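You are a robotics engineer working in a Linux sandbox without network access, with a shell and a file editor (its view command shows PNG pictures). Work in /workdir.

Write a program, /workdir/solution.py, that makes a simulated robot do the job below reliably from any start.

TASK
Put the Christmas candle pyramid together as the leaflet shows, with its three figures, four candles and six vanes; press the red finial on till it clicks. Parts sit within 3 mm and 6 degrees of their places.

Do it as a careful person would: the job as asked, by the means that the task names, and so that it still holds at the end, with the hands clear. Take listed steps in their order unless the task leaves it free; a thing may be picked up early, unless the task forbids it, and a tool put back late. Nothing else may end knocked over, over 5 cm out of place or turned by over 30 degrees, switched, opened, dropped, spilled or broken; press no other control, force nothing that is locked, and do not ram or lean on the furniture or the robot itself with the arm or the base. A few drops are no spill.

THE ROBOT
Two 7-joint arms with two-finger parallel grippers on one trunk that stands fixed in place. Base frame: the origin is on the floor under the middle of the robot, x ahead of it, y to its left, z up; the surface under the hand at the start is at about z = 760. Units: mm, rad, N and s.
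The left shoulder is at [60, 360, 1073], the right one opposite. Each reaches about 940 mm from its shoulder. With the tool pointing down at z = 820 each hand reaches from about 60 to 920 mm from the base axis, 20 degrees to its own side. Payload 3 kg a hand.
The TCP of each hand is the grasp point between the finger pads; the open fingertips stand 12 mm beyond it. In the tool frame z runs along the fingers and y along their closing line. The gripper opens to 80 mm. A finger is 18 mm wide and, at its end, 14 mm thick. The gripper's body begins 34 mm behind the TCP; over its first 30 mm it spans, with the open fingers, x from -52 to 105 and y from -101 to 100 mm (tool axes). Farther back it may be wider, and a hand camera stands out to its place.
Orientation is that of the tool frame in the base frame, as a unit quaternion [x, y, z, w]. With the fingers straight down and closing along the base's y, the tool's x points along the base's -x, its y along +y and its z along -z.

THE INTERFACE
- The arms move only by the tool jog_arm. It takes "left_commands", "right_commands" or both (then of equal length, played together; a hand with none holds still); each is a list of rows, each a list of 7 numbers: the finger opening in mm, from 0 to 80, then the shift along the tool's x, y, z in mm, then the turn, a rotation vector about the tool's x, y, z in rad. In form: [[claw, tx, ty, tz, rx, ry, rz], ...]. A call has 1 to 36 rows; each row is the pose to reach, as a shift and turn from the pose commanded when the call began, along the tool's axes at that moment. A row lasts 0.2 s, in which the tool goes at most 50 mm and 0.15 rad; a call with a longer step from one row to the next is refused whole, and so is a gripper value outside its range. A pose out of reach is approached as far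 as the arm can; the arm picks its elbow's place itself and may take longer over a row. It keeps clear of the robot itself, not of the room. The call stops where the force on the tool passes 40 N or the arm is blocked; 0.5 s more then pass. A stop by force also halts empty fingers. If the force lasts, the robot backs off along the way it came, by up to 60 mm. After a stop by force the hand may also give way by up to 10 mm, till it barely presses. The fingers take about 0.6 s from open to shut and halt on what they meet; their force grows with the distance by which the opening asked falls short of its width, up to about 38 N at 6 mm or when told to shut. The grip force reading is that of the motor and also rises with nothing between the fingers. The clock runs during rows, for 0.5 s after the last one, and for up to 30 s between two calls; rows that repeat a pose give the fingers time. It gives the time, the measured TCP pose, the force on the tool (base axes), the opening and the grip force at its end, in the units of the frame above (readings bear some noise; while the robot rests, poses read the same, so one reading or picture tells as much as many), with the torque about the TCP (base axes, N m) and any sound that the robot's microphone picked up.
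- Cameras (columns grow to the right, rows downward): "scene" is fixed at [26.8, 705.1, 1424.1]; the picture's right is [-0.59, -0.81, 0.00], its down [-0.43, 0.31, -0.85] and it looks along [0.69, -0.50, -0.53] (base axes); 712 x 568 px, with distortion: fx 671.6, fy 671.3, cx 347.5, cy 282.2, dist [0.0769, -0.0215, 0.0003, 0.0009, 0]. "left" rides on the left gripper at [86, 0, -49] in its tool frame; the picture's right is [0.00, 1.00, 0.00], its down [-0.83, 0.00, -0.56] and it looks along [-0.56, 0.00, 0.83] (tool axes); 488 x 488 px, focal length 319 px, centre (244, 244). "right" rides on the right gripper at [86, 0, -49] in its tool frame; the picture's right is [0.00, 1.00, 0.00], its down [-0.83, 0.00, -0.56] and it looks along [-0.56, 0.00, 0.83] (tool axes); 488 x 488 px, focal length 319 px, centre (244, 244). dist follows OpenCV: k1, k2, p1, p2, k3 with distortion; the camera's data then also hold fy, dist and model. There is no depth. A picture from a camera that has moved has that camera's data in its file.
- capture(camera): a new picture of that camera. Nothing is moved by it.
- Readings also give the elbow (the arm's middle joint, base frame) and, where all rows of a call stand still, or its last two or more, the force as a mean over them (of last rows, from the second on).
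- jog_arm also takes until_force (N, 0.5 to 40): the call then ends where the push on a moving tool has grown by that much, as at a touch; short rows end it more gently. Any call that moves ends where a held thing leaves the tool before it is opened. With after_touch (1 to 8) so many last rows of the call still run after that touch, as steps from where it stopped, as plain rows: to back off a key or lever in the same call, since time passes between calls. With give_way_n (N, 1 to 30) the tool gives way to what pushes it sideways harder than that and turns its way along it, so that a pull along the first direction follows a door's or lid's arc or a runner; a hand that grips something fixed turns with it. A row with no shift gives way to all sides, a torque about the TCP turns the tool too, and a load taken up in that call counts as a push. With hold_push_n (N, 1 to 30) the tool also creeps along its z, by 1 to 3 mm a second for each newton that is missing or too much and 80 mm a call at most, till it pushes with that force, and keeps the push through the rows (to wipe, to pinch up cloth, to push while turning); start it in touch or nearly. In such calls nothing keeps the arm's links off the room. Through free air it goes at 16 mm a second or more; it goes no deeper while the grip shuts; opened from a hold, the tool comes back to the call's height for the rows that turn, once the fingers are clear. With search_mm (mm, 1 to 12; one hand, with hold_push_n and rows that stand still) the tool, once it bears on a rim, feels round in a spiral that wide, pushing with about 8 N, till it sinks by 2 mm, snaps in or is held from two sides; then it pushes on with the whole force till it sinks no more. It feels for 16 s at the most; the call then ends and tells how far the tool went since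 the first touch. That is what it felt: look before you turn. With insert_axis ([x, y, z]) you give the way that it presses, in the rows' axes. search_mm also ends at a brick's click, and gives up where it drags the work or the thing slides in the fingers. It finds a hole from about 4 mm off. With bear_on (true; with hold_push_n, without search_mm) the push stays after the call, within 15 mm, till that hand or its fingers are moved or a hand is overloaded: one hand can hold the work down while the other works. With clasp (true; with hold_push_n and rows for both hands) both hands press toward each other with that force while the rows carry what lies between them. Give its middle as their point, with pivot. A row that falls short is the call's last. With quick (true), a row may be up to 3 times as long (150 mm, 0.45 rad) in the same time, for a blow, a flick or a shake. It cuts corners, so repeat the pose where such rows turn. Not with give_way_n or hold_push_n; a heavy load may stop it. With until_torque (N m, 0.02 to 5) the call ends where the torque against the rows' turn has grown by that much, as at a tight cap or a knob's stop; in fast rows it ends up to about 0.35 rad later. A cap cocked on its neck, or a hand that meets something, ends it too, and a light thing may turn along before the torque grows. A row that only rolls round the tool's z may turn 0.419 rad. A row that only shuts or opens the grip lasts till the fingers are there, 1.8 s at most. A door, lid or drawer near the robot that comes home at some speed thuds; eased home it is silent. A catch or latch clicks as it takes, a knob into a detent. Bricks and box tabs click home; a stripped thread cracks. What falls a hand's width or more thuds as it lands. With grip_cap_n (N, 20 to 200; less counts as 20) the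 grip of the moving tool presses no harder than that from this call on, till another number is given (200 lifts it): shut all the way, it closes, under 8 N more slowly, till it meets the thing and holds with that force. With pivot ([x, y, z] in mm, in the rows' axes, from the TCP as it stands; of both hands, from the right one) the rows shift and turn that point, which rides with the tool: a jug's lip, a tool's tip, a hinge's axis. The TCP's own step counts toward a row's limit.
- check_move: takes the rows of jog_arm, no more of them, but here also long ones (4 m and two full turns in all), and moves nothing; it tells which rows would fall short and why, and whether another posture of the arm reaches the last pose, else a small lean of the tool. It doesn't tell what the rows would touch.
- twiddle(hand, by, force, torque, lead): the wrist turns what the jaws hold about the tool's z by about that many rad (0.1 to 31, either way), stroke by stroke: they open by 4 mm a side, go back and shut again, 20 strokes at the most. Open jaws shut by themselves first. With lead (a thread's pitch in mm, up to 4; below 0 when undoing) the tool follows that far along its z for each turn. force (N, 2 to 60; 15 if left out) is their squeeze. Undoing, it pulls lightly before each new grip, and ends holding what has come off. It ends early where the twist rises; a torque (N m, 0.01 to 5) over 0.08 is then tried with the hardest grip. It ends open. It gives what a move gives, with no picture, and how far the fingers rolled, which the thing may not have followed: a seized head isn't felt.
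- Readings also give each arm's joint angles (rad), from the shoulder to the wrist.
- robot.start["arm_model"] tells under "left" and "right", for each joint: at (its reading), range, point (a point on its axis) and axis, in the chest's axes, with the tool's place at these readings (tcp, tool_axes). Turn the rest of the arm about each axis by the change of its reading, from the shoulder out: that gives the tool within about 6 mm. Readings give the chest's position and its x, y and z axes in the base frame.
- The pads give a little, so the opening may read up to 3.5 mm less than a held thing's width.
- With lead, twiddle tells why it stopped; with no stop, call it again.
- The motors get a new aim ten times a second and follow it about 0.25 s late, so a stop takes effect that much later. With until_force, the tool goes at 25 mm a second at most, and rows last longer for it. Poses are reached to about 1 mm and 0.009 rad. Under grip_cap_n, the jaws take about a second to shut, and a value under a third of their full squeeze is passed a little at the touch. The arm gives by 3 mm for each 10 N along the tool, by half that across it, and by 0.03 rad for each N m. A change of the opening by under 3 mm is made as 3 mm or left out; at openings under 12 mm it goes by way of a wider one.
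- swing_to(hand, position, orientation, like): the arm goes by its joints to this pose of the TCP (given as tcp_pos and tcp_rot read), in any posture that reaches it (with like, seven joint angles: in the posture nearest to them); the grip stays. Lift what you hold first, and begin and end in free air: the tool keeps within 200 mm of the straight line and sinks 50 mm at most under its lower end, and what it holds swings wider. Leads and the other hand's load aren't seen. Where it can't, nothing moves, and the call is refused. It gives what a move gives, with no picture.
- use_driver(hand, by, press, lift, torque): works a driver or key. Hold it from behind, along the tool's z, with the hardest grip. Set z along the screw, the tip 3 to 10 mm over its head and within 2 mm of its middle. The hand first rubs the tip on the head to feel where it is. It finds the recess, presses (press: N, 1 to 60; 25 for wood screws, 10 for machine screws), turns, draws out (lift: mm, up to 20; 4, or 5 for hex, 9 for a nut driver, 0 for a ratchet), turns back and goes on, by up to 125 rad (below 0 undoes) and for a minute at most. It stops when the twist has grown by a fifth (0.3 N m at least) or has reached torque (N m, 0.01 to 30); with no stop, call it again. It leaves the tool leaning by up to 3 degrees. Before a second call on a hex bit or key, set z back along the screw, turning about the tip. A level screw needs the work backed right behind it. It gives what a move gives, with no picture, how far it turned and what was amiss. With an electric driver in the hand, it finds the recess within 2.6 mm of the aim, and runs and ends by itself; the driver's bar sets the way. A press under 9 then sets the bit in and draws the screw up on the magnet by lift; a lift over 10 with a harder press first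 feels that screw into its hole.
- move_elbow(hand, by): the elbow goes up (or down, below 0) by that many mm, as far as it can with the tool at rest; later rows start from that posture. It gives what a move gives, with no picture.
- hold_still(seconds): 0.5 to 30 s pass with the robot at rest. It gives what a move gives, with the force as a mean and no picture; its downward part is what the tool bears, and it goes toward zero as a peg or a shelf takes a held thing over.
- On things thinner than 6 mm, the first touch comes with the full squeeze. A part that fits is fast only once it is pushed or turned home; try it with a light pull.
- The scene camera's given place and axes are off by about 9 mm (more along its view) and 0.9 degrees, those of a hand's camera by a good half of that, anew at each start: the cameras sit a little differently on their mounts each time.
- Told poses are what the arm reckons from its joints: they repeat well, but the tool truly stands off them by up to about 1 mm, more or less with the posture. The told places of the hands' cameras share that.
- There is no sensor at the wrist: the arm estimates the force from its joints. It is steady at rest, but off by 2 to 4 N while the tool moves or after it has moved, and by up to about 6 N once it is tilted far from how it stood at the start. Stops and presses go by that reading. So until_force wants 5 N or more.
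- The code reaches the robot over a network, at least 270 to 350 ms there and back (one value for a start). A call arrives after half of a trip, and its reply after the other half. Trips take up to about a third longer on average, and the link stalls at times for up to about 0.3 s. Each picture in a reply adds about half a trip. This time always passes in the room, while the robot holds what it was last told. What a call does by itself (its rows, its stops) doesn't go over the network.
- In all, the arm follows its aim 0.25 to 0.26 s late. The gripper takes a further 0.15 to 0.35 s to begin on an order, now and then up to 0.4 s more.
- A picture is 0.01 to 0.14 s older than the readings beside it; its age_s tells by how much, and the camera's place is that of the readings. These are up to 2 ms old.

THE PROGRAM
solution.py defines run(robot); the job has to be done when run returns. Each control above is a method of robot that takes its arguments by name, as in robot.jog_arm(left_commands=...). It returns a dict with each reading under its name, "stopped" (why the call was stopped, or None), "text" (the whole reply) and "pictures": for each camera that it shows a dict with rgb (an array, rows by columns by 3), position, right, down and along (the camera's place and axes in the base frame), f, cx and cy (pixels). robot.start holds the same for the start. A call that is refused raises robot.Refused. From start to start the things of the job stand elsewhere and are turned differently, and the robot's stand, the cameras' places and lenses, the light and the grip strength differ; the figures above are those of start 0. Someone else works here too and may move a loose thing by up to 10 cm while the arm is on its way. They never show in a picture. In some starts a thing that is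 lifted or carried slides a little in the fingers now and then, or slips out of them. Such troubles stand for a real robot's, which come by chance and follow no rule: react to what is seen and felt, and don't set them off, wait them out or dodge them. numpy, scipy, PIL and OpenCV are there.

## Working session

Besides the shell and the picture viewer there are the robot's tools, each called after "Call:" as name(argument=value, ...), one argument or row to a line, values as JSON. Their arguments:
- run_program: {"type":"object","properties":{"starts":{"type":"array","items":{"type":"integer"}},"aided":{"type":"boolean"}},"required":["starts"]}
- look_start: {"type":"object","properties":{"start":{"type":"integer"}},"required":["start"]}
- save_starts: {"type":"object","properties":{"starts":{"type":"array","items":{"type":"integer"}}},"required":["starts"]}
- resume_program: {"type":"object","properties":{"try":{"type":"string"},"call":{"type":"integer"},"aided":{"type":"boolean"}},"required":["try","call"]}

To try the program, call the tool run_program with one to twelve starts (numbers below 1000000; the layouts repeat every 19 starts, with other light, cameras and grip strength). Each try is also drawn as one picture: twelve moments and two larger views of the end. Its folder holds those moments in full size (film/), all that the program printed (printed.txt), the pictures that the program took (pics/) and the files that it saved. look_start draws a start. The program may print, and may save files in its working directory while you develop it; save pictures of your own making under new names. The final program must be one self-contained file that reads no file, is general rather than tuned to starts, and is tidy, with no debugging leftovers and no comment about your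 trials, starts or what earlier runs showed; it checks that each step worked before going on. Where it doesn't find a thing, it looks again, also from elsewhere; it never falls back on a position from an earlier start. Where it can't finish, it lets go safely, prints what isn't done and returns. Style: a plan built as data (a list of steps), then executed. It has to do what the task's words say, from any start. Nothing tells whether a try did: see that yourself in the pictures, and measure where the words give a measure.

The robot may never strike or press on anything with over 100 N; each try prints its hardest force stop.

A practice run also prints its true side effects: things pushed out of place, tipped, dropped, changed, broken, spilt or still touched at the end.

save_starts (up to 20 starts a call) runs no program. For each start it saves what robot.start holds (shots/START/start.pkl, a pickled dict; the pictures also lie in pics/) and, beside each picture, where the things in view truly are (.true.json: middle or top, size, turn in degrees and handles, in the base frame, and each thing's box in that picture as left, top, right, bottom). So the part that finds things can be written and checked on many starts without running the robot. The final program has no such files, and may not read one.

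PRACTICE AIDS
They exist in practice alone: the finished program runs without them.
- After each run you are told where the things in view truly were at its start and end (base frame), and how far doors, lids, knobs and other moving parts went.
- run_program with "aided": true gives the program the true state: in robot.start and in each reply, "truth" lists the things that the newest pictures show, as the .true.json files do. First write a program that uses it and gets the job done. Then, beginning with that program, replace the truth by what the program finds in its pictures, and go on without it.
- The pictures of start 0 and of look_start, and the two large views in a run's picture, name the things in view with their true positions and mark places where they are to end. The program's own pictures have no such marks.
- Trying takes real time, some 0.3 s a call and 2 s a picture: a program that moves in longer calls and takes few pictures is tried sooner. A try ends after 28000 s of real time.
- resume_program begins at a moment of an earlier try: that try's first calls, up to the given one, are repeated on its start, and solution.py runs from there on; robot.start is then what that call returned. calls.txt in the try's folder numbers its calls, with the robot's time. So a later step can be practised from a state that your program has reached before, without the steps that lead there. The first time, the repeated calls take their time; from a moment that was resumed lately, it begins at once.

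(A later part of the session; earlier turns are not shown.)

```bash
cd /workdir; cat src/a_geom.py src/b_fit.py
```

```text
import functools
import itertools

import cv2
import numpy as np
from scipy.spatial import ConvexHull, cKDTree
from scipy.spatial.transform import Rotation

# ---------------------------------------------------------------- poses (4 x 4, mm; angles in degrees)

UP = np.array([0.0, 0.0, 1.0])


def shift(x=0.0, y=0.0, z=0.0):
    pose = np.eye(4)
    pose[:3, 3] = x, y, z
    return pose


def turn(axis, degrees):
    pose = np.eye(4)
    i, j = {'x': (1, 2), 'y': (2, 0), 'z': (0, 1)}[axis]
    c, s = np.cos(np.radians(degrees)), np.sin(np.radians(degrees))
    pose[i, i], pose[i, j], pose[j, i], pose[j, j] = c, -s, s, c
    return pose


def pose_of(rotation, position):
    pose = np.eye(4)
    pose[:3, :3], pose[:3, 3] = rotation, position
    return pose


def from_vector(vector):
    """The pose for a shift and a rotation vector (rad)."""
    return pose_of(cv2.Rodrigues(np.array(vector[3:], float))[0], vector[:3])


def to_vector(pose):
    return np.r_[pose[:3, 3], Rotation.from_matrix(pose[:3, :3]).as_rotvec()]


def inv(pose):
    return pose_of(pose[:3, :3].T, -pose[:3, :3].T @ pose[:3, 3])


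def apply(pose, points):
    return np.asarray(points, float) @ pose[:3, :3].T + pose[:3, 3]


def unit(vectors):
    return vectors / np.maximum(np.linalg.norm(vectors, axis=-1, keepdims=True), 1e-9)


def yaw_of(pose):
    return np.degrees(np.arctan2(pose[1, 0], pose[0, 0]))


def tilt_of(pose):
    return np.degrees(np.arccos(np.clip(pose[2, 2], -1, 1)))


def angle_between(a, b):
    return np.degrees(np.arccos(np.clip((np.sum(a[:3, :3] * b[:3, :3]) - 1) / 2, -1, 1)))


def distance(a, b):
    return np.linalg.norm(a[:3, 3] - b[:3, 3])


# ---------------------------------------------------------------- shapes

class Shape:
    """A rigid thing: its edges, to match with pictures, and convex solids, to hide things and keep clear of.

    An edge is a row of its two ends, the normals of its two faces and whether it is a crease."""

    def __init__(self, edges=(), solids=()):
        self.edges = np.array(edges, float).reshape(-1, 13)
        self.solids = [np.array(solid, float) for solid in solids]
        self._planes = None

    def __add__(self, other):
        return Shape(np.vstack([self.edges, other.edges]), self.solids + other.solids)

    def at(self, pose):
        e, rotation = self.edges, pose[:3, :3].T
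        edges = np.c_[apply(pose, e[:, :3]), apply(pose, e[:, 3:6]), e[:, 6:9] @ rotation, e[:, 9:12] @ rotation,
                      e[:, 12]]
        return Shape(edges, [apply(pose, solid) for solid in self.solids])

    def copies(self, poses):
        return sum((self.at(pose) for pose in poses), Shape())

    def _prepare(self):
        if self._planes is None:
            groups = [np.unique(ConvexHull(solid).equations.round(5), axis=0) for solid in self.solids]
            self._planes = np.vstack(groups)
            self._starts = np.cumsum([0] + [len(group) for group in groups[:-1]])
            self.corners = np.vstack(self.solids)
            self.low, self.high = self.corners.min(0), self.corners.max(0)
            self.middle, self.radius = (self.low + self.high) / 2, np.linalg.norm(self.high - self.low) / 2
        return self

    def hides(self, eye, points, grow):
        """Which of the points does the shape, grown by so many mm, hide from the eye?"""
        self._prepare()
        hidden = np.zeros(len(points), bool)
        rays = points - eye
        along = np.clip((rays @ (self.middle - eye)) / (rays * rays).sum(1), 0, 1)
        near = np.linalg.norm(eye + along[:, None] * rays - self.middle, axis=1) < self.radius + 2
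        if near.any():
            rate = rays[near] @ self._planes[:, :3].T
            cut = (grow - self._planes[:, :3] @ eye - self._planes[:, 3]) / np.where(rate == 0, 1e-9, rate)
            enter = np.maximum.reduceat(np.where(rate < 0, cut, 0), self._starts, axis=1)
            leave = np.minimum.reduceat(np.where(rate >= 0, cut, 1), self._starts, axis=1)
            hidden[near] = (enter < np.minimum(leave, 1)).any(1)
        return hidden

    def gap(self, points, reach=np.inf):
        """About how far each point is from the shape, below 0 inside; beyond the reach only roughly."""
        self._prepare()
        gaps = np.maximum(self.low - points, points - self.high).max(1)
        near = gaps < reach
        if near.any():
            heights = points[near] @ self._planes[:, :3].T + self._planes[:, 3]
            gaps[near] = np.maximum.reduceat(heights, self._starts, axis=1).min(1)
        return gaps

    @functools.lru_cache(maxsize=200)
    def skin(self, spacing):
        """Points all over the surface, about so far apart."""
        corners, others = [], []
        for solid in self.solids:
            corners.append(solid)
            for triangle in solid[ConvexHull(solid).simplices]:
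                steps = int(2 * np.ptp(triangle, axis=0).max() / spacing) + 1
                i, j = np.tril_indices(steps + 1)
                others.append(np.c_[steps - i, i - j, j] @ triangle / steps)
        points = np.vstack(corners + others)
        points = points[np.sort(np.unique(np.round(points / spacing), axis=0, return_index=True)[1])]
        return points[self.gap(points) > -0.5]


def circle(radius, sides=32):
    angles = 2 * np.pi * np.arange(sides) / sides
    return radius * np.c_[np.cos(angles), np.sin(angles)]


def rectangle(length, width, corner=0.0):
    signs = [(1, 1), (-1, 1), (-1, -1), (1, -1)]
    if not corner:
        return np.array(signs) * [length / 2, width / 2]
    arcs = circle(corner, 24)
    return np.array([np.multiply(sign, [length / 2 - corner, width / 2 - corner]) + arcs[(6 * k + i) % 24]
                     for k, sign in enumerate(signs) for i in range(7)])


def at_height(outline, z):
    return np.c_[outline, np.full(len(outline), z)]


def edge_rows(start, end, normal_a, normal_b):
    normal_a, normal_b = np.broadcast_to(normal_a, start.shape), np.broadcast_to(normal_b, start.shape)
    return np.c_[start, end, normal_a, normal_b, (normal_a * normal_b).sum(1) < np.cos(np.radians(35))]


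def loft(rings):
    """A body through level rings that run counter-clockwise; rings that go down again line a bore."""
    rings = np.array(rings, float)
    after = np.roll(rings, -1, axis=1)
    sides = unit(np.cross(after[1:] - rings[:-1], rings[1:] - after[:-1]))
    faces = [-UP] + list(sides) + [UP]
    edges = [edge_rows(rings[k], after[k], faces[k], faces[k + 1]) for k in range(len(rings))]
    edges += [edge_rows(rings[k], rings[k + 1], sides[k], np.roll(sides[k], 1, axis=0)) for k in range(len(sides))]
    solids = [np.vstack(rings[k:k + 2]) for k in range(len(sides)) if rings[k + 1, 0, 2] > rings[k, 0, 2]]
    return Shape(np.vstack(edges), solids)


def lathe(profile, sides=32):
    return loft([at_height(circle(radius, sides), z) for radius, z in profile])


def prism(outline, low, high):
    return loft([at_height(outline, low), at_height(outline, high)])


def box(x0, x1, y0, y1, z0, z1):
    return prism(rectangle(x1 - x0, y1 - y0) + [(x0 + x1) / 2, (y0 + y1) / 2], z0, z1)


def hole(outline, z, facing=1):
    """The rim of a hole in a level face."""
    ring = at_height(outline, z)
    edges = edge_rows(ring, np.roll(ring, -1, axis=0), facing * UP, facing * UP)
    edges[:, 12] = 1
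    return Shape(edges)


def around(count, radius, first=0.0, z=0.0):
    return [turn('z', first + 360 * k / count) @ shift(radius, 0, z) for k in range(count)]


# ---------------------------------------------------------------- matching shapes with pictures

class Guess:
    """A pose that pictures may correct: how far off it may be, along and about its own axes (mm, degrees)."""

    def __init__(self, pose, spread=None):
        self.pose = pose.copy()
        self.trust(spread)

    def trust(self, spread):
        self.prior = self.pose.copy()
        self.spread = None
        if spread is not None:
            spread = np.repeat(spread, 6 // len(spread)).astype(float)
            self.spread = np.r_[spread[:3], np.radians(spread[3:])]
        return self


def chained(chain):
    pose = np.eye(4)
    for guess in chain:
        pose = pose @ guess.pose
    return pose


class Picture:
    """A hand camera's picture; chain leads from the base frame to the camera.

    hands and covers are what may be in its way, each as a shape and its chain; cast is its colour cast."""

    def __init__(self, data, chain, hands=(), covers=(), cast=(0, 0, 0)):
        self.rgb = cv2.GaussianBlur(np.asarray(data['rgb'], np.float32), (0, 0), 0.6)
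        self.focal, self.centre = data['f'], np.array([data['cx'], data['cy']]) - 0.5
        self.size = np.array(self.rgb.shape[1::-1])
        self.chain, self.hands, self.covers, self.cast = list(chain), list(hands), list(covers), cast

    @property
    def pose(self):
        return chained(self.chain)

    def pixels(self, seen):
        """Where points, given in the camera's frame, show."""
        return self.centre + self.focal * seen[..., :2] / np.maximum(seen[..., 2:], 1)

    def project(self, points):
        return self.pixels(apply(inv(self.pose), points))

    def on_level(self, pixels, z):
        pixels, pose = np.atleast_2d(pixels), self.pose
        rays = np.c_[(pixels - self.centre) / self.focal, np.ones(len(pixels))] @ pose[:3, :3].T
        return pose[:3, 3] + rays * (z - pose[2, 3]) / np.minimum(rays[:, 2:], -1e-3)

    def inside(self, pixels, margin=3):
        return ((pixels > margin) & (pixels < self.size - 1 - margin)).all(-1)

    def sample(self, pixels, layer=None):
        pixels = np.asarray(pixels, np.float32)
        return cv2.remap(self.rgb if layer is None else layer, pixels[..., 0], pixels[..., 1], cv2.INTER_LINEAR,
                         borderMode=cv2.BORDER_REPLICATE)

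    def covered(self, points, but=None):
        hidden, eye = np.zeros(len(points), bool), self.pose[:3, 3]
        for shape, chain in self.hands + self.covers:
            if chain[-1] is not but:
                back = inv(chained(chain))
                hidden |= shape.hides(apply(back, eye), apply(back, points), 0.7)
        return hidden


def visible_edges(picture, shape, chain, most=400):
    """Points along the edges that show: in the shape's frame, as pixels, and the edges' normals in the picture."""
    placed = chained(chain)
    view = inv(picture.pose) @ placed
    eye, e = inv(view)[:3, 3], shape.edges
    sight = unit(eye - (e[:, :3] + e[:, 3:6]) / 2)
    facing_a, facing_b = (sight * e[:, 6:9]).sum(1), (sight * e[:, 9:12]).sum(1)
    e = e[((facing_a > 0) != (facing_b > 0)) | ((e[:, 12] > 0) & (np.minimum(facing_a, facing_b) > 0.1))]
    start, end = apply(view, e[:, :3]), apply(view, e[:, 3:6])
    run = picture.pixels(end) - picture.pixels(start)
    lengths = np.minimum(np.linalg.norm(run, axis=1), 600) * (np.minimum(start[:, 2], end[:, 2]) > 20)
    total = np.cumsum(np.r_[0, lengths])
    marks = np.arange(0.5, total[-1], max(2.0, total[-1] / most))
    which = np.searchsorted(total, marks, side='right') - 1
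    points = e[which, :3] + ((marks - total[which]) / lengths[which])[:, None] * (e[which, 3:6] - e[which, :3])
    pixels = picture.pixels(apply(view, points))
    normals = unit(run[which] @ [[0, 1.0], [-1.0, 0]])
    shows = picture.inside(pixels)
    if shape.solids:
        shows[shows] = ~shape.hides(eye, points[shows], -0.15)
    shows[shows] = ~picture.covered(apply(placed, points[shows]), chain[-1])
    return points[shows], pixels[shows], normals[shows]


def edge_offsets(picture, pixels, normals, reach):
    """How far along each normal the likeliest edge lies, and how clear it is (0 to 1)."""
    steps = np.arange(-np.ceil(reach) - 1.5, np.ceil(reach) + 1.6, 0.5)
    lines = pixels[:, None] + steps[:, None] * normals[:, None]
    along = (normals @ [[0, 1.0], [-1.0, 0]])[:, None]
    colours = (picture.sample(lines - along) + picture.sample(lines) + picture.sample(lines + along)) / 3
    slope = np.linalg.norm(colours[:, 2:] - colours[:, :-2], axis=2)
    before, here, after = slope[:, :-2], slope[:, 1:-1], slope[:, 2:]
    offsets = steps[2:-2] + 0.25 * (before - after) / np.minimum(before - 2 * here + after, -1e-6)
    contrast = here / (60 + colours[:, 2:-2].mean(2))
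    clear = np.where((here > before) & (here >= after), contrast ** 2 / (contrast ** 2 + 0.06 ** 2), 0)
    best = np.argmax(np.minimum(contrast, 0.5) ** 0.3 * clear * np.exp(-(steps[2:-2] / reach) ** 2), axis=1)
    rows = np.arange(len(pixels))
    return np.clip(offsets[rows, best], -reach - 1, reach + 1), clear[rows, best]


def rates(picture, chain, points, normals, columns):
    """How the edge points move along their normals with each guess that is free."""
    camera, world = picture.pose, apply(chained(chain), points)
    seen = apply(inv(camera), world)
    pull = np.c_[normals, -(normals * seen[:, :2]).sum(1) / seen[:, 2]] * picture.focal / seen[:, 2:]
    pull = pull @ camera[:3, :3].T
    table = np.zeros((len(points), 6 * len(columns)))
    for sign, links in ((1, chain), (-1, picture.chain)):
        pose = np.eye(4)
        for guess in links:
            pose = pose @ guess.pose
            if guess in columns:
                local = pull @ pose[:3, :3]
                table[:, columns[guess]:columns[guess] + 6] += sign * np.c_[
                    local, np.cross(apply(inv(pose), world), local)]
    return table


def fit(sightings, reaches=(4, 3, 2, 1.5, 1.5), most=400):
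    """Corrects all free guesses till the shapes' edges lie on those in the pictures.

    A sighting is (picture, shape, chain). Gives the share of each one's edges that match, and their counts."""
    free = list({guess: 0 for picture, _, chain in sightings for guess in picture.chain + list(chain)
                 if guess.spread is not None})
    columns = {guess: 6 * k for k, guess in enumerate(free)}
    stiffness = np.concatenate([guess.spread for guess in free] + [[]]) ** -2.0
    shares, counts = np.zeros(len(sightings)), np.zeros(len(sightings))
    for reach in reaches:
        tables, offsets, clears, owners = [], [], [], []
        for k, (picture, shape, chain) in enumerate(sightings):
            points, pixels, normals = visible_edges(picture, shape, chain, most)
            counts[k] = len(points)
            if len(points):
                offset, clear = edge_offsets(picture, pixels, normals, reach)
                tables.append(rates(picture, chain, points, normals, columns))
                offsets.append(offset), clears.append(clear), owners.append(np.full(len(points), k))
        if not tables:
            break
        table, offset, clear, owner = map(np.concatenate, (tables, offsets, clears, owners))
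        strayed = np.concatenate([to_vector(inv(guess.prior) @ guess.pose) for guess in free] + [[]])
        step, miss = np.zeros(len(strayed)), offset
        for width in (reach, reach / 2, reach / 3, reach / 4) if free else ():
            weight = 2.0 * clear / (1 + (miss / width) ** 2) ** 2 / max(1.0, reach / 2) ** 2
            step = np.linalg.solve(table.T @ (table * weight[:, None]) + np.diag(stiffness),
                                   table.T @ (weight * offset) - stiffness * strayed)
            miss = offset - table @ step
        for guess, column in columns.items():
            guess.pose = guess.pose @ from_vector(step[column:column + 6])
        shares = np.bincount(owner, clear * np.exp(-(miss / 0.9) ** 2), len(sightings)) / np.maximum(counts, 1)
    return shares, counts
```

```bash
cd /workdir; cat src/c_parts.py
```

```text
# ---------------------------------------------------------------- the kit, each part upright in its own frame

TABLE = 760.0


class Kind:
    """A sort of thing: its shape, the colours at some of its points, how it can rest, and how it can be gripped.

    spins are the turns that leave it looking the same; heights are those over the table at which it may rest."""

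    def __init__(self, name, shape, marks, rests=(np.eye(4),), spins=(np.eye(4),), grips=(), heights=(0, 10),
                 border=()):
        self.name, self.shape, self.spins, self.grips, self.heights = name, shape, list(spins), list(grips), heights
        self.marks = [(colour, np.array(points, float).reshape(-1, 3)) for colour, points in marks]
        self.rests = [shift(0, 0, -apply(rest, shape._prepare().corners)[:, 2].min()) @ rest for rest in rests]
        self.border = border
        self.colours = {colour for colours, _ in marks for colour in colours.split()}


class Grip:
    """The tool's pose in a part's frame, the part's width between the pads, and how much the grip is disliked.

    settled is that pose once the pads have squared the part up."""

    def __init__(self, pose, width, cost=0.0, settled=None):
        self.pose, self.width, self.cost = pose, width, cost
        self.settled = pose if settled is None else settled


def pinches(frame, width, tilts, cost=0.0, turns=(0,), offsets=(0,), skews=(0,)):
    """Grips that close along the frame's y, with the pads' middle at its origin or short of it by an offset."""
    grips = []
    for yaw, tilt, offset, skew in itertools.product(turns, tilts, offsets, skews):
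        tool = turn('z', yaw) @ turn('y', 180 + tilt) @ shift(0, 0, -3.5 - offset)
        grips.append(Grip(frame @ turn('x', skew) @ tool, width, cost + abs(tilt) / 60 + offset / 4 + abs(skew) / 10,
                          frame @ tool))
    return grips


class Thing:
    """A thing of some kind; its guess is its pose on its parent (another thing or a hand), or else in the room."""

    def __init__(self, kind, pose):
        self.kind, self.shape, self.guess, self.parent = kind, kind.shape, Guess(pose), None

    @property
    def chain(self):
        return (self.parent.chain if self.parent else []) + [self.guess]

    @property
    def pose(self):
        return chained(self.chain)

    @property
    def middle(self):
        return apply(self.pose, self.shape.middle)

    def put(self, parent, pose):
        self.parent, self.guess = parent, Guess(inv(parent.pose) @ pose if parent else pose)


def plate(outline, low, high):
    """A flat piece of which only the upper rim shows well."""
    return Shape([], prism(outline, low, high).solids) + hole(outline, high)


def mirrored(half):
    return np.array([(x, -y) for x, y in half] + half[::-1], float)


def ring_of(count, radius, first=0.0, z=0.0):
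    return [pose[:3, 3] for pose in around(count, radius, first, z)]


def axis_points(*heights):
    return [(0, 0, z) for z in heights]


UPRIGHT, LYING, UPTURNED = np.eye(4), turn('y', 90), turn('x', 180)
ROUND = around(36, 0)
SLIGHT, STEEP = range(-40, 41, 10), range(-90, 91, 10)

CUPS = around(4, 93.5, 45, 19)
PILLAR_HOLES = around(2, 78, 0, 18)
RECESSES = around(3, 40, -90, 11)
SLOTS = around(6, 30, 0, 17)
BLADE = shift(0, 0, 11.6) @ turn('x', 30)
FOOT = lathe([(13, 0), (13, 8)], 24)
PILLAR_HALF = [(3.8, 0), (5, 1.2), (5, 11), (10, 11), (10, 22), (6.6, 27), (7.8, 36), (7.8, 62), (7, 72)]
BEAR_SIDE = np.array([(-13.2, 8), (-7.5, 8), (-6.3, 15), (2.3, 15), (3.2, 8), (8.3, 8), (9, 19.5), (16.5, 21.3),
                      (17.5, 23.5), (11.5, 31), (3.8, 32), (-10.5, 31), (-15, 27), (-15.8, 18.5)])
BEAR_BODY = Shape(prism(BEAR_SIDE, -6, 6).edges, [prism(BEAR_SIDE[piece], -6, 6).solids[0] for piece in (
    [0, 1, 2, 13], [3, 4, 5, 6], [2, 3, 6, 9, 10, 11, 12, 13], [6, 7, 8, 9])])
BOARD = turn('y', 27.3)

MAT = Kind('mat', plate(rectangle(269.6, 319.8, 16.2), 0, 10),
           [('grey', at_height(np.vstack([rectangle(250, 300), rectangle(258, 120), rectangle(100, 308)]), 10))],
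           spins=around(2, 0), heights=(0,))
LEAFLET = Kind('leaflet', box(0, 3, -212, 212, 0, 300).at(BOARD),
               [('grey white', apply(BOARD, [(0, y, 7) for y in (0, -205, -100, 100, 205)]
                                    + [(0, y, z) for y in (-206, 206) for z in (50, 100)]))], heights=(0,),
               border=[(-6, y, 0) for y in (-150, -75, 0, 75, 150)] + [(2, y, 5) for y in (-222, 222)])
PIN_RACK = Kind('pin rack', prism(rectangle(30.3, 304), 0, 13.5),
                [('pale', [(x, y, 13.5) for x in (-11, 11) for y in range(-148, 149, 37)])],
                spins=around(2, 0), heights=(10,))
VANE_RACK = Kind('vane rack', prism(rectangle(28, 301), 0, 15.5),
                 [('brown', [(x, y, 15.5) for x in (-10, 10) for y in (-146, -102, -51, 0, 51, 102, 146)])],
                 spins=around(2, 0), heights=(10,))
BASE = Kind('base', plate(circle(115, 96), 0, 18) + hole(circle(5.3), 0).copies(PILLAR_HOLES)
            + lathe([(16.1, 18), (16.1, 22), (7.3, 22), (6.3, 21), (6.3, 18)])
            + lathe([(16.9, -1), (16.9, 0), (10.5, 0), (10.5, 14), (8.6, 14), (7.4, 12.8), (7.4, 0)]).copies(CUPS),
            [('brass', ring_of(4, 11, 0, 21)), ('brass', ring_of(4, 105, 45, 21) + ring_of(4, 82, 45, 21)),
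             ('dark', ring_of(2, 78, 0, 18))], spins=around(2, 0), heights=(0,))
TURNTABLE = Kind('turntable', lathe([(60.1, 0), (60.1, 11)], 64) + hole(circle(13.45), 0).copies(RECESSES)
                 + lathe([(11.5, 11), (11.5, 30), (7.4, 30), (6.4, 29), (6.4, 11)]) + hole(circle(6.4), 0, -1),
                 [('pale', ring_of(3, 9, 0, 27)), ('white', ring_of(12, 56, 0, 11))], spins=around(3, 0),
                 grips=pinches(shift(0, 0, 22), 23, SLIGHT, turns=range(0, 120, 15)))
SPINDLE = Kind('spindle', lathe([(4.8, 0), (6, 1.2), (6, 172), (4, 172), (4, 207), (3, 208)], 24),
               [('brass', axis_points(100, 20, 45, 70, 130, 165, 185, 204))], [UPRIGHT, LYING], ROUND,
               pinches(shift(0, 0, 183), 8, SLIGHT) + pinches(shift(0, 0, 155), 12, STEEP)
               + pinches(shift(0, 0, 100), 12, STEEP, 0.5))
SPRUCE = Kind('spruce', FOOT + lathe([(14.1, 13), (9.7, 29), (12.1, 29), (7, 44), (9.1, 44), (0.7, 66)], 24),
              [('green', axis_points(32, 46, 58) + ring_of(4, 9, 0, 19))], [UPRIGHT, turn('y', 92)], ROUND,
              pinches(shift(0, 0, 31), 23, STEEP) + pinches(shift(0, 0, 18), 27, STEEP, 0.5)
              + pinches(shift(0, 0, 46), 17, STEEP, 1.0) + pinches(shift(0, 0, 3), 26, range(60, 181, 15), 0.5))
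BEAR = Kind('bear', FOOT + BEAR_BODY.at(turn('x', 90)),
            [('brown', [(x, 0, z) for x, z in ((-3, 22), (-10, 26), (6, 26), (14, 24))]),
             ('brown table', [(x, 0, 29) for x in (0, -10, 9)]),
             ('pale', [(x, y, 6) for x in (0, -5, 5) for y in (-10, 10)]),
             ('pale', [(x, y, 6) for x in (0, -5, 5) for y in (-10, 10)])],
            [UPRIGHT, turn('x', 105), turn('x', -105)],
            grips=pinches(shift(-2, 0, 23), 12, STEEP, turns=(0, 180))
            + pinches(shift(0, 0, 3) @ turn('z', 90), 26, range(60, 301, 15), 0.5, turns=(0, 180)))
PILLAR = Kind('pillar', lathe(PILLAR_HALF + [(9, 76)] + [(radius, 152 - z) for radius, z in PILLAR_HALF[::-1]], 24),
              [('pale', axis_points(76, 18, 45, 105, 135, 148))], [UPRIGHT, LYING],
              ROUND + [spin @ shift(0, 0, 152) @ UPTURNED for spin in ROUND],
              pinches(shift(0, 0, 135.5), 20, SLIGHT) + pinches(shift(0, 0, 103), 15.5, STEEP), heights=(0, 13))
BEAM = Kind('beam', prism(rectangle(188.5, 28, 12), 0, 12) + sum(
    (hole(circle(6.6), z, facing) + hole(circle(5.4), z, facing).copies(around(2, 78))
     for z, facing in ((12, 1), (0, -1))), Shape()),
    [('dark', [(x, 0, 12) for x in (0, -78, 78)]),
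     ('brown', [(x, y, 12) for x in (-88, -55, -20, 20, 55, 88) for y in (-8, 8)])],
    spins=around(2, 0) + [spin @ shift(0, 0, 12) @ UPTURNED for spin in around(2, 0)], heights=(0, 5, 10),
    grips=sum((pinches(shift(x, 0, 11), 28, SLIGHT, abs(x) / 50) for x in range(-60, 61, 15)), []))
CANDLE = Kind('candle', lathe([(7, 0), (7, 68), (2, 75)], 24) + Shape([], box(-1, 1, -1, 1, 75, 83).solids),
              [('red', axis_points(40, 17, 28, 55, 70))], [UPRIGHT, LYING], ROUND,
              pinches(shift(0, 0, 58), 14, STEEP, offsets=(0, 4)) + pinches(shift(0, 0, 34), 14, STEEP, 0.5))
HUB = Kind('hub', lathe([(42.1, 0), (42.1, 17)], 48) + lathe([(10, 17), (10, 26)]) + hole(circle(4.2), 26)
           + hole(circle(4.2), 0, -1) + hole(rectangle(12.4, 6.5), 0).copies(SLOTS),
           [('dark', ring_of(6, 30, 0, 17)), ('brown', ring_of(6, 37, 30, 17) + ring_of(6, 18, 0, 17))],
           spins=around(6, 0), heights=(0, 5, 10),
           grips=pinches(shift(0, 0, 28), 20, SLIGHT, turns=range(0, 60, 15))
           + pinches(shift(30, 0, 8.5) @ turn('x', 90) @ turn('y', 90), 17, (-30, 0, 30), 2.0, turns=(0, 180)))
VANE = Kind('vane', box(-7.7, 10.8, -5.95, 5.95, 0, 18.1) + box(-5.85, 5.85, -2.9, 2.9, -14.7, 0)
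            + prism(mirrored([(10.8, 5.5), (63.5, 18.4), (69.5, 18.15), (74.5, 14.4), (78.4, 9.5), (81.4, 3)]),
                    -0.95, 0.95).at(BLADE),
            [('pale', [(1.5, 0, 12), (-5, 0, 15), (-4, 0, 3), (0, 0, -11)]),
             ('pale', apply(BLADE, [(25, 0, 0), (45, -9, 0), (45, 9, 0), (65, -13, 0), (65, 13, 0), (77, 0, 0)]))],
            [UPRIGHT] + [turn('y', -8) @ turn('x', roll) for roll in (90, -90)] + [turn('x', 160), turn('x', -30)],
            grips=pinches(shift(0.5, 0, 11.5), 11.9, STEEP, turns=(0, 180))
            + sum((pinches(shift(0, 0, 1.7) @ turn('x', roll), 32.8, range(-50, 51, 10), turns=(0, 180),
                           offsets=(3.5, 5.5), skews=(-15, 0, 15)) for roll in (90, -90)), [])
            + pinches(BLADE @ shift(48) @ turn('x', 90) @ turn('y', 90), 1.9, (0,), turns=(0, 180))
            + pinches(BLADE @ shift(58) @ turn('x', 90) @ turn('y', 90), 1.9, range(-120, 121, 15), 0.5, (0, 180)))
FINIAL = Kind('finial', lathe([(9.45, 0), (9.45, 20), (4.5, 28), (1, 36)], 24) + hole(circle(4), 0, -1),
              [('red', axis_points(12, 22, 30) + ring_of(4, 6, 0, 4))], [LYING, UPRIGHT], ROUND,
              pinches(shift(0, 0, 19), 18.9, range(-30, 31, 10))
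              + sum((pinches(shift(0, 0, z) @ turn('y', side), 18.9, range(-50, 51, 10), 0.5, offsets=(1.5,))
                     for z in (-2, 8) for side in (90, -90)), []))
```

```bash
cd /workdir; cat src/d_find.py src/e_arm.py
```

```text
# ---------------------------------------------------------------- finding things

SHADES = [  # the colour; log(red / green), log(blue / green) and log(green); their spreads
    ('table', (0.38, -0.42, 4.35), (0.04, 0.08, 0.25)), ('table', (0.31, -0.27, 4.55), (0.04, 0.07, 0.2)),
    ('table', (0.22, -0.13, 4.8), (0.05, 0.07, 0.2)),
    ('grey', (0.07, -0.06, 4.45), (0.045, 0.045, 0.35)), ('white', (-0.04, 0.04, 5.2), (0.04, 0.04, 0.3)),
    ('brown', (0.48, -0.34, 3.95), (0.06, 0.08, 0.3)), ('brown', (0.41, -0.24, 4.35), (0.05, 0.05, 0.22)),
    ('brown', (0.33, -0.14, 4.47), (0.05, 0.05, 0.2)),
    ('pale', (0.21, -0.35, 4.5), (0.045, 0.06, 0.3)), ('pale', (0.16, -0.27, 5.0), (0.04, 0.05, 0.22)),
    ('pale', (0.12, -0.19, 5.27), (0.04, 0.05, 0.16)),
    ('brass', (0.30, -1.0, 4.3), (0.10, 0.28, 0.45)), ('dark', (0.50, -0.35, 2.5), (0.30, 0.30, 0.5)),
    ('red', (1.15, -0.05, 3.65), (0.32, 0.12, 0.5)), ('green', (-0.60, -0.40, 4.45), (0.18, 0.12, 0.5))]
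CELL = 2.0
SURE = 0.68


def log_colours(rgb):
    logs = np.log(rgb + 4)
    return np.stack([logs[..., 0] - logs[..., 1], logs[..., 2] - logs[..., 1], logs[..., 1]], -1)


def colour_maps(picture):
    """For each colour, how likely each pixel has it."""
    features = log_colours(picture.rgb) - np.float32(picture.cast)
    odds = np.stack([-0.5 * (((features - np.float32(mean)) / np.float32(spread)) ** 2).sum(-1)
                     - np.float32(np.log(np.prod(spread))) for _, mean, spread in SHADES])
    odds = np.exp(odds - odds.max(0))
    odds /= odds.sum(0)
    names = np.array([name for name, _, _ in SHADES])
    return {name: odds[names == name].sum(0) for name in set(names)}


def outline_mask(picture, things):
    """Where the things, each a shape and its chain, show in the picture."""
    mask = np.zeros(picture.rgb.shape[:2], np.uint8)
    for shape, chain in things:
        view = inv(picture.pose) @ chained(chain)
        for solid in shape.solids:
            seen = apply(view, solid)
            if seen[:, 2].max() > 20:
                pixels = np.clip(picture.pixels(np.c_[seen[:, :2], np.maximum(seen[:, 2], 5)]), -2e4, 2e4)
                cv2.fillConvexPoly(mask, cv2.convexHull(np.round(pixels).astype(np.int32)), 1)
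    return cv2.dilate(mask, np.ones((3, 3), np.uint8))


class Evidence:
    """What several pictures say of the colour at points in space, leaving out what known things account for."""

    def __init__(self, pictures, known, low, high):
        self.pictures, self.known, self.low = pictures, known, np.array(low, float)
        self.size = np.ceil((np.array(high) - low) / CELL).astype(int)
        self.maps, self.layers = {}, {}

    def told(self, picture, colours):
        """The picture's odds for the colours, and where it has a say."""
        if (picture, colours) not in self.maps:
            alike = [(thing.shape, thing.chain) for thing in self.known if thing.kind.colours & set(colours.split())]
            clear = 1 - outline_mask(picture, picture.hands + alike).astype(np.float32)
            self.maps[picture, colours] = np.dstack([clear * sum(map(colour_maps(picture).get, colours.split())), clear])
        return self.maps[picture, colours]

    def layer(self, colours, level):
        """The evidence for the colours over a level plane."""
        if (colours, level) not in self.layers:
            total = 0
            for picture in self.pictures:
                plane = inv(picture.pose)[:3] @ [[CELL, 0, self.low[0]], [0, CELL, self.low[1]],
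                                                 [0, 0, TABLE + 3.0 * level], [0, 0, 1]]
                lens = np.array([[picture.focal, 0, picture.centre[0]], [0, picture.focal, picture.centre[1]], [0, 0, 1]])
                warped = cv2.warpPerspective(self.told(picture, colours), lens @ plane, tuple(self.size),
                                             flags=cv2.INTER_LINEAR | cv2.WARP_INVERSE_MAP)
                depth = np.add.outer(plane[2, 1] * np.arange(self.size[1]), plane[2, 0] * np.arange(self.size[0]))
                total = total + warped * (depth + plane[2, 2] > 30)[..., None]
            self.layers[colours, level] = (total[..., 0] + 0.02) / (total[..., 1] + 0.1)
        return self.layers[colours, level]

    def at(self, colours, spots, offset):
        """The evidence at a point's offset from each of the spots, which are (x, y)."""
        cells = np.clip(np.round((spots + offset[:2] - self.low) / CELL).astype(int), 0, self.size - 1)
        return self.layer(colours, round((offset[2] - TABLE) / 3))[cells[:, 1], cells[:, 0]]

    def score(self, groups, pose, spots):
        """How well the groups of points agree with the pictures, with the pose moved to each of the spots."""
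        means = [np.mean([self.at(colours, spots, point) for point in apply(pose, points)], axis=0)
                 for colours, points in groups]
        return np.mean(means[:-1], axis=0) - 0.7 * means[-1]


@functools.lru_cache(maxsize=None)
def template(kind, which):
    """A kind's marks for one of its rests, and last the points round it that should differ in colour."""
    rest, (colours, inner) = kind.rests[which], kind.marks[-1]
    if kind.border:
        return kind.marks + [(colours, np.array(kind.border, float))]
    inner, skin = apply(rest, inner), cKDTree(apply(rest, kind.shape.skin(max(2, kind.shape._prepare().radius / 40)))[:, :2])
    outer = []
    for point, way in itertools.product(inner, circle(1, 4)):
        steps = point[:2] + np.arange(2, 24)[:, None] * way
        outside = steps[skin.query(steps)[0] > 4.5]
        outer += [np.r_[step, point[2]] for step in outside[:1]]
    outer = np.array(outer or [inner.mean(0) + (2 * kind.shape.radius, 0, 0)])
    return kind.marks + [(colours, apply(inv(rest), outer[::len(outer) // 24 + 1]))]


def apart(kind, a, b):
    """How far two poses of a kind are from being the same, in mm at its corners."""
    corners = kind.shape._prepare().corners[::len(kind.shape.corners) // 12 + 1]
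    moved = np.einsum('sij,pj->spi', (b @ np.array(kind.spins))[:, :3], np.c_[corners, np.ones(len(corners))])
    return np.linalg.norm(moved - apply(a, corners), axis=2).max(1).min()


def proposals(kind, evidence, heights, most):
    """The poses at which the colours suit the kind best, at most so many for each of its rests."""
    found = []
    for which, height in itertools.product(range(len(kind.rests)), heights):
        groups, rest = template(kind, which), shift(0, 0, TABLE + height) @ kind.rests[which]
        anchor = apply(rest, groups[0][1][0])
        rest = shift(*-anchor[:2]) @ rest
        layer = evidence.layer(groups[0][0], round((anchor[2] - TABLE) / 3))
        stride = 1 + int(np.sqrt((layer > 0.25).sum() / 8000))
        spots = evidence.low + CELL * stride * np.argwhere(layer[::stride, ::stride] > 0.25)[:, ::-1]
        if not len(spots):
            continue
        repeats = sum(spin[2, 2] > 0 for spin in kind.spins) if rest[2, 2] > 0.99 else 1
        step = min(15.0, 180 / kind.shape.radius + 1)
        for yaw in np.arange(0, 360 / repeats - 1e-6, step):
            scores = evidence.score(groups, turn('z', yaw) @ rest, spots)
            for _ in range(8):
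                best = scores.argmax()
                if scores[best] < 0.25:
                    break
                found.append((scores[best], which, shift(*spots[best]) @ turn('z', yaw) @ rest))
                scores[np.linalg.norm(spots - spots[best], axis=1) < 14] = 0
    chosen = []
    for _, which, pose in sorted(found, key=lambda item: -item[0]):
        middle = apply(pose, kind.shape.middle)
        rivals = [other for rest, spot, other in chosen if rest == which and np.linalg.norm(spot - middle) < 30]
        if (len(rivals) < (8 if kind is TURNTABLE else 4) and sum(rest == which for rest, _, _ in chosen) < most
                and all(apart(kind, pose, other) > 8 for other in rivals)):
            chosen.append((which, middle, pose))
    return [(which, pose) for which, _, pose in chosen]


def match(shape, chain, pictures, reaches=(6, 5, 4, 3, 2, 1.5), most=120):
    """Fits the free guesses of a shape's chain to the pictures that show it best; gives the share that matches."""
    counts = [len(visible_edges(picture, shape, chain, 1000)[0]) for picture in pictures]
    best = [pictures[k] for k in np.argsort(counts)[::-1][:5] if counts[k] > 8]
    shares, counts = fit([(picture, shape, chain) for picture in best], reaches, most)
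    return (shares @ counts) / (counts.sum() + 10)


def settle(kind, pose, pictures):
    """Fits a thing first as resting level, then as free to lean; gives its pose and the share that matches."""
    middle = shift(*apply(pose, kind.shape.middle))
    chain = [Guess(middle, (8, 8, 2, 3, 3, 12)), Guess(inv(middle) @ pose)]
    share = match(kind.shape, chain, pictures, (7, 6, 5, 4))
    if share > 0.08:
        chain[0].trust((4, 8) if kind.grips else (4, 4, 1, 0.3, 0.3, 3))
        share = match(kind.shape, chain, pictures, (4, 3, 2, 1.5))
    return chained(chain), share


def overlap(a, b):
    return np.linalg.norm(a.middle - b.middle) < min(30, a.shape.radius)


def candidates(kind, pictures, known, low, high, count=1, heights=None):
    """The likeliest new things of a kind between two corners (x, y), best first, each with its score."""
    margin = 2 * kind.shape.radius
    evidence = Evidence(pictures, known, np.subtract(low, margin), np.add(high, margin))
    found = []
    for which, pose in proposals(kind, evidence, heights or kind.heights, 6 + 2 * count):
        pose, share = settle(kind, pose, pictures)
        thing = Thing(kind, pose)
        thing.score = share + 0.5 * evidence.score(template(kind, which), pose, np.zeros((1, 2)))[0]
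        if (thing.middle[:2] > low).all() and (thing.middle[:2] < high).all():
            found.append(thing)
    chosen = []
    for thing in sorted(found, key=lambda thing: -thing.score):
        if not any(overlap(thing, other) for other in chosen + [other for other in known if other.kind is kind]):
            chosen.append(thing)
    return chosen


def find(kind, pictures, known, low, high, count=1, heights=None):
    """Up to so many new things of a kind that the pictures leave no doubt of, and the doubtful ones."""
    sure = []
    while True:
        things = candidates(kind, pictures, known + sure, low, high, count - len(sure), heights)
        new = [thing for thing in things if thing.score > SURE][:count - len(sure)]
        sure += new
        if not new or len(sure) == count:
            return sure, things[len(new):]
# ---------------------------------------------------------------- an arm: its joints, its hand and its camera

SHOULDER = np.array([60.0, -360.0, 1073.0])
LOWEST = np.array([-2.862, -1.728, -2.862, 0.105, -2.862, -0.576, -3.648])
HIGHEST = np.array([2.862, 1.728, 2.862, 3.037, 2.862, 3.124, 2.077])
STRETCHED = 719.0
DOWN = turn('y', 180)
CAMERA = shift(86, 0, -49) @ turn('y', -34.17) @ turn('z', 90)


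def mirror(side):
    """The left arm is reckoned as the mirror image of the right one."""
    return np.array([1, -1 if side == 'left' else 1, 1, 1.0])


def links(side, joints):
    """The tool's pose at these joint angles, and balls round the arm (their centres and radii)."""
    q, flip = np.degrees(joints), mirror(side)
    elbow = shift(*SHOULDER) @ turn('z', q[0]) @ turn('y', q[1]) @ turn('z', q[2]) @ shift(82.5, 0, 316)
    wrist = elbow @ turn('y', q[3]) @ shift(-82.5, 0, 384) @ turn('z', q[4])
    flange = wrist @ turn('y', q[5]) @ shift(-88)
    balls = [(elbow, (0, -35, 0), 75), (elbow, (0, 35, 0), 75), (wrist, (0, 0, -290), 65), (wrist, (0, 0, -200), 70),
             (wrist, (0, -55, -110), 55), (wrist, (0, 55, -110), 55), (wrist, (0, -65, 0), 62), (wrist, (0, 65, 0), 62),
             (wrist, (0, 0, 0), 62), (flange, (30, 0, 0), 55), (flange, (0, 0, -15), 55), (flange, (0, 0, 35), 50)]
    centres = np.array([apply(pose, point) for pose, point, _ in balls]) * flip[:3]
    return (flange @ shift(0, 0, 207) @ turn('z', q[6])) * np.outer(flip, flip), centres, np.array([b[2] for b in balls])


def postures(side, tools, near=None, samples=72):
    """For each tool pose the easiest joint angles, or those nearest to the given ones, and their cost (inf if none)."""
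    tools = np.reshape(tools, (-1, 1, 4, 4)) * np.outer(mirror(side), mirror(side))
    rolls = np.linspace(LOWEST[6], HIGHEST[6], samples) if near is None else near[6] + np.linspace(-0.9, 0.9, 121)
    q7, branch = np.tile(rolls, 2), np.repeat([1.0, -1.0], len(rolls))

    def mix(angle, a, b):
        return np.cos(angle)[..., None] * a + np.sin(angle)[..., None] * b

    def dot(a, b):
        return (a * b).sum(-1)

    x7, y7, z6, tcp = (tools[..., :3, k] for k in range(4))
    x6, y6 = mix(q7, x7, -y7), mix(q7, y7, x7)
    wrist = tcp - 207 * z6 + 88 * x6 - SHOULDER
    span, upper, lower = np.linalg.norm(wrist, axis=-1), np.hypot(82.5, 316), np.hypot(82.5, 384)
    with np.errstate(invalid='ignore', divide='ignore'):
        q4 = (np.arccos((span ** 2 - upper ** 2 - lower ** 2) / (2 * upper * lower))
              + np.arctan2(82.5, 316) + np.arctan2(82.5, 384))
        across, onward = -82.5 + 82.5 * np.cos(q4) - 316 * np.sin(q4), 384 + 82.5 * np.sin(q4) + 316 * np.cos(q4)
        a, b = dot(wrist, z6), -dot(wrist, x6)
        q6 = np.arctan2(b, a) + branch * np.arccos(onward / np.hypot(a, b))
        z4 = mix(q6, z6, -x6)
        x4 = (wrist - onward[..., None] * z4) / across[..., None]
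        y4, x3, z3 = np.cross(z4, x4), mix(q4, x4, z4), mix(q4, z4, -x4)
        q1, q2 = np.arctan2(z3[..., 1], z3[..., 0]), np.arccos(np.clip(z3[..., 2], -1, 1))
        q3, back = np.arctan2(y4[..., 2], -x3[..., 2]), np.abs(q1) > np.pi / 2
        joints = np.stack([q1 - back * np.pi * np.sign(q1), np.where(back, -q2, q2), q3 - back * np.pi * np.sign(q3), q4,
                           np.arctan2(-dot(y6, x4), dot(y6, y4)), q6, q7 + 0 * q6], -1)
        spare = np.minimum(joints - LOWEST, HIGHEST - joints)
        elbow = SHOULDER + 316 * z3 + 82.5 * x3
        cost = ((0.12 / spare).sum(-1) + 12 / (STRETCHED - span) + 0.25 * joints[..., 2] ** 2
                + np.maximum(1150 - elbow[..., 2], 0) / 150 + np.maximum(elbow[..., 1] + 260, 0) / 80)
        cost = np.where((spare > 0.1).all(-1) & (span < STRETCHED - 5), cost, np.inf)
    rank = cost if near is None else np.where(np.isfinite(cost), 30 * ((joints - near) ** 2).sum(-1) + cost, np.inf)
    rows, best = np.arange(len(cost)), rank.argmin(1)
    return joints[rows, best], cost[rows, best]


def finger():
    """A finger whose pad's face lies at y = 0; only the edges of its tip are matched with pictures."""
    tip = np.vstack([rectangle(17.7, 34.2, 3.9)[:14] + (0, -5.1), [(-8.85, -5.1), (8.85, -5.1)]])
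    pad = prism(tip, -14.1, 0).at(turn('x', 90))
    shank = [(x, y, z) for x in (-10.5, 10.5) for y, z in ((5, -5), (15, -5), (10, -22), (26, -22), (10, -35), (26, -35))]
    return Shape([], pad.solids + [shank]), prism(tip, -9.2, 0).at(turn('x', 90))


FINGER, PAD = finger()
PALM = Shape([], (loft([at_height(rectangle(*size, 9), z) for size, z in (((62, 196), -100), ((47, 204), -72),
                                                                         ((40, 202), -34))])
                  + box(-52, -20, -15, 15, -72, -38) + box(-15, 15, -15, 15, -17, 13).at(CAMERA)
                  + box(-30, 30, -88, 88, -160, -100) + lathe([(45, -170), (45, -100)], 16)).solids
             + [[(x + dx, y, z + dz) for x, z in ((20, -80), (86, -49)) for dx, dz in ((0, -8), (0, 8)) for y in (-6, 6)]])


def finger_poses(opening):
    return [turn('z', angle) @ shift(0, opening / 2) for angle in (0, 180)]


@functools.lru_cache(maxsize=None)
def hand_shape(opening):
    return FINGER.copies(finger_poses(opening)) + PALM


@functools.lru_cache(maxsize=None)
def hand_points(opening, coarse=False):
    """Points over the hand, and the distance that each has to keep from things."""
    fingers = np.vstack([apply(pose, FINGER.skin(8 if coarse else 3.5)) for pose in finger_poses(opening)])
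    palm = PALM.skin(16 if coarse else 8)
    return np.vstack([fingers, palm]), np.r_[np.where(fingers[:, 2] > -6, 0.6, 1.5), np.full(len(palm), 3.5)]


class Trouble(Exception):
    """A step did not go as it should."""


class Arm:
    """One arm. Things that it holds have it as their parent."""

    def __init__(self, robot, side):
        self.robot, self.side = robot, side
        self.mount, self.cast, self.opening, self.held = Guess(CAMERA), (0, 0, 0), 80.0, None
        self.note(robot.start)
        self.aim = self.pose

    @property
    def pose(self):
        return self.chain[0].pose

    @property
    def shape(self):
        return hand_shape(round(self.width))

    def note(self, reply):
        def read(name):
            return np.array(reply[f'{self.side}_{name}'], float)

        self.chain = [Guess(pose_of(Rotation.from_quat(read('tcp_rot')).as_matrix(), read('tcp_pos')))]
        self.joints, self.force, self.width = read('joint angles'), read('force'), float(read('grip_width'))
        self.reply = reply

    def jog(self, poses, **options):
        """Runs through the poses, one a row; tells whether it was stopped on the way."""
        for first in range(0, len(poses), 36):
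            part = poses[first:first + 36]
            rows = [[float(self.opening)] + to_vector(inv(self.aim) @ pose).tolist() for pose in part]
            self.note(self.robot.jog_arm(**{f'{self.side}_commands': rows}, **options))
            self.aim = part[-1]
            if self.reply['stopped'] or distance(self.aim, self.pose) > 12:
                self.aim = self.pose
                return True
        return False

    def rows_to(self, target, step=30.0):
        whole = to_vector(inv(self.aim) @ target)
        count = int(max(np.linalg.norm(whole[:3]) / step, np.linalg.norm(whole[3:]) / min(0.12, step / 100))) + 1
        return [self.aim @ from_vector(whole * k / count) for k in range(1, count + 1)]

    def line(self, target, step=30.0):
        """Goes straight to a pose through free air."""
        if self.jog(self.rows_to(target, step), **({} if step > 6 else {'until_force': 14})):
            raise Trouble(f'the {self.side} hand was stopped: {self.reply["stopped"]}')

    def swing(self, joints, tool):
        self.note(self.robot.swing_to(hand=self.side, position=tool[:3, 3].tolist(), like=joints.tolist(),
                                      orientation=Rotation.from_matrix(tool[:3, :3]).as_quat().tolist()))
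        self.aim = tool if distance(tool, self.pose) < 5 else self.pose
        if self.aim is not tool or self.reply['stopped']:
            raise Trouble(f'the {self.side} arm did not arrive: {self.reply["stopped"]}')

    def set_opening(self, opening, **options):
        self.opening = opening
        self.jog([self.aim] * 2, **options)

    def picture(self, data=None):
        """Takes a picture, or takes in one that came with the readings; it tells the tool's pose more finely."""
        data = data or self.robot.capture(camera=self.side)['pictures'][self.side]
        axes = Rotation.from_matrix(np.c_[data['right'], data['down'], data['along']]).as_matrix()
        self.chain[0].pose = pose_of(axes, data['position']) @ inv(CAMERA)
        return Picture(data, self.chain + [self.mount], cast=self.cast)
```

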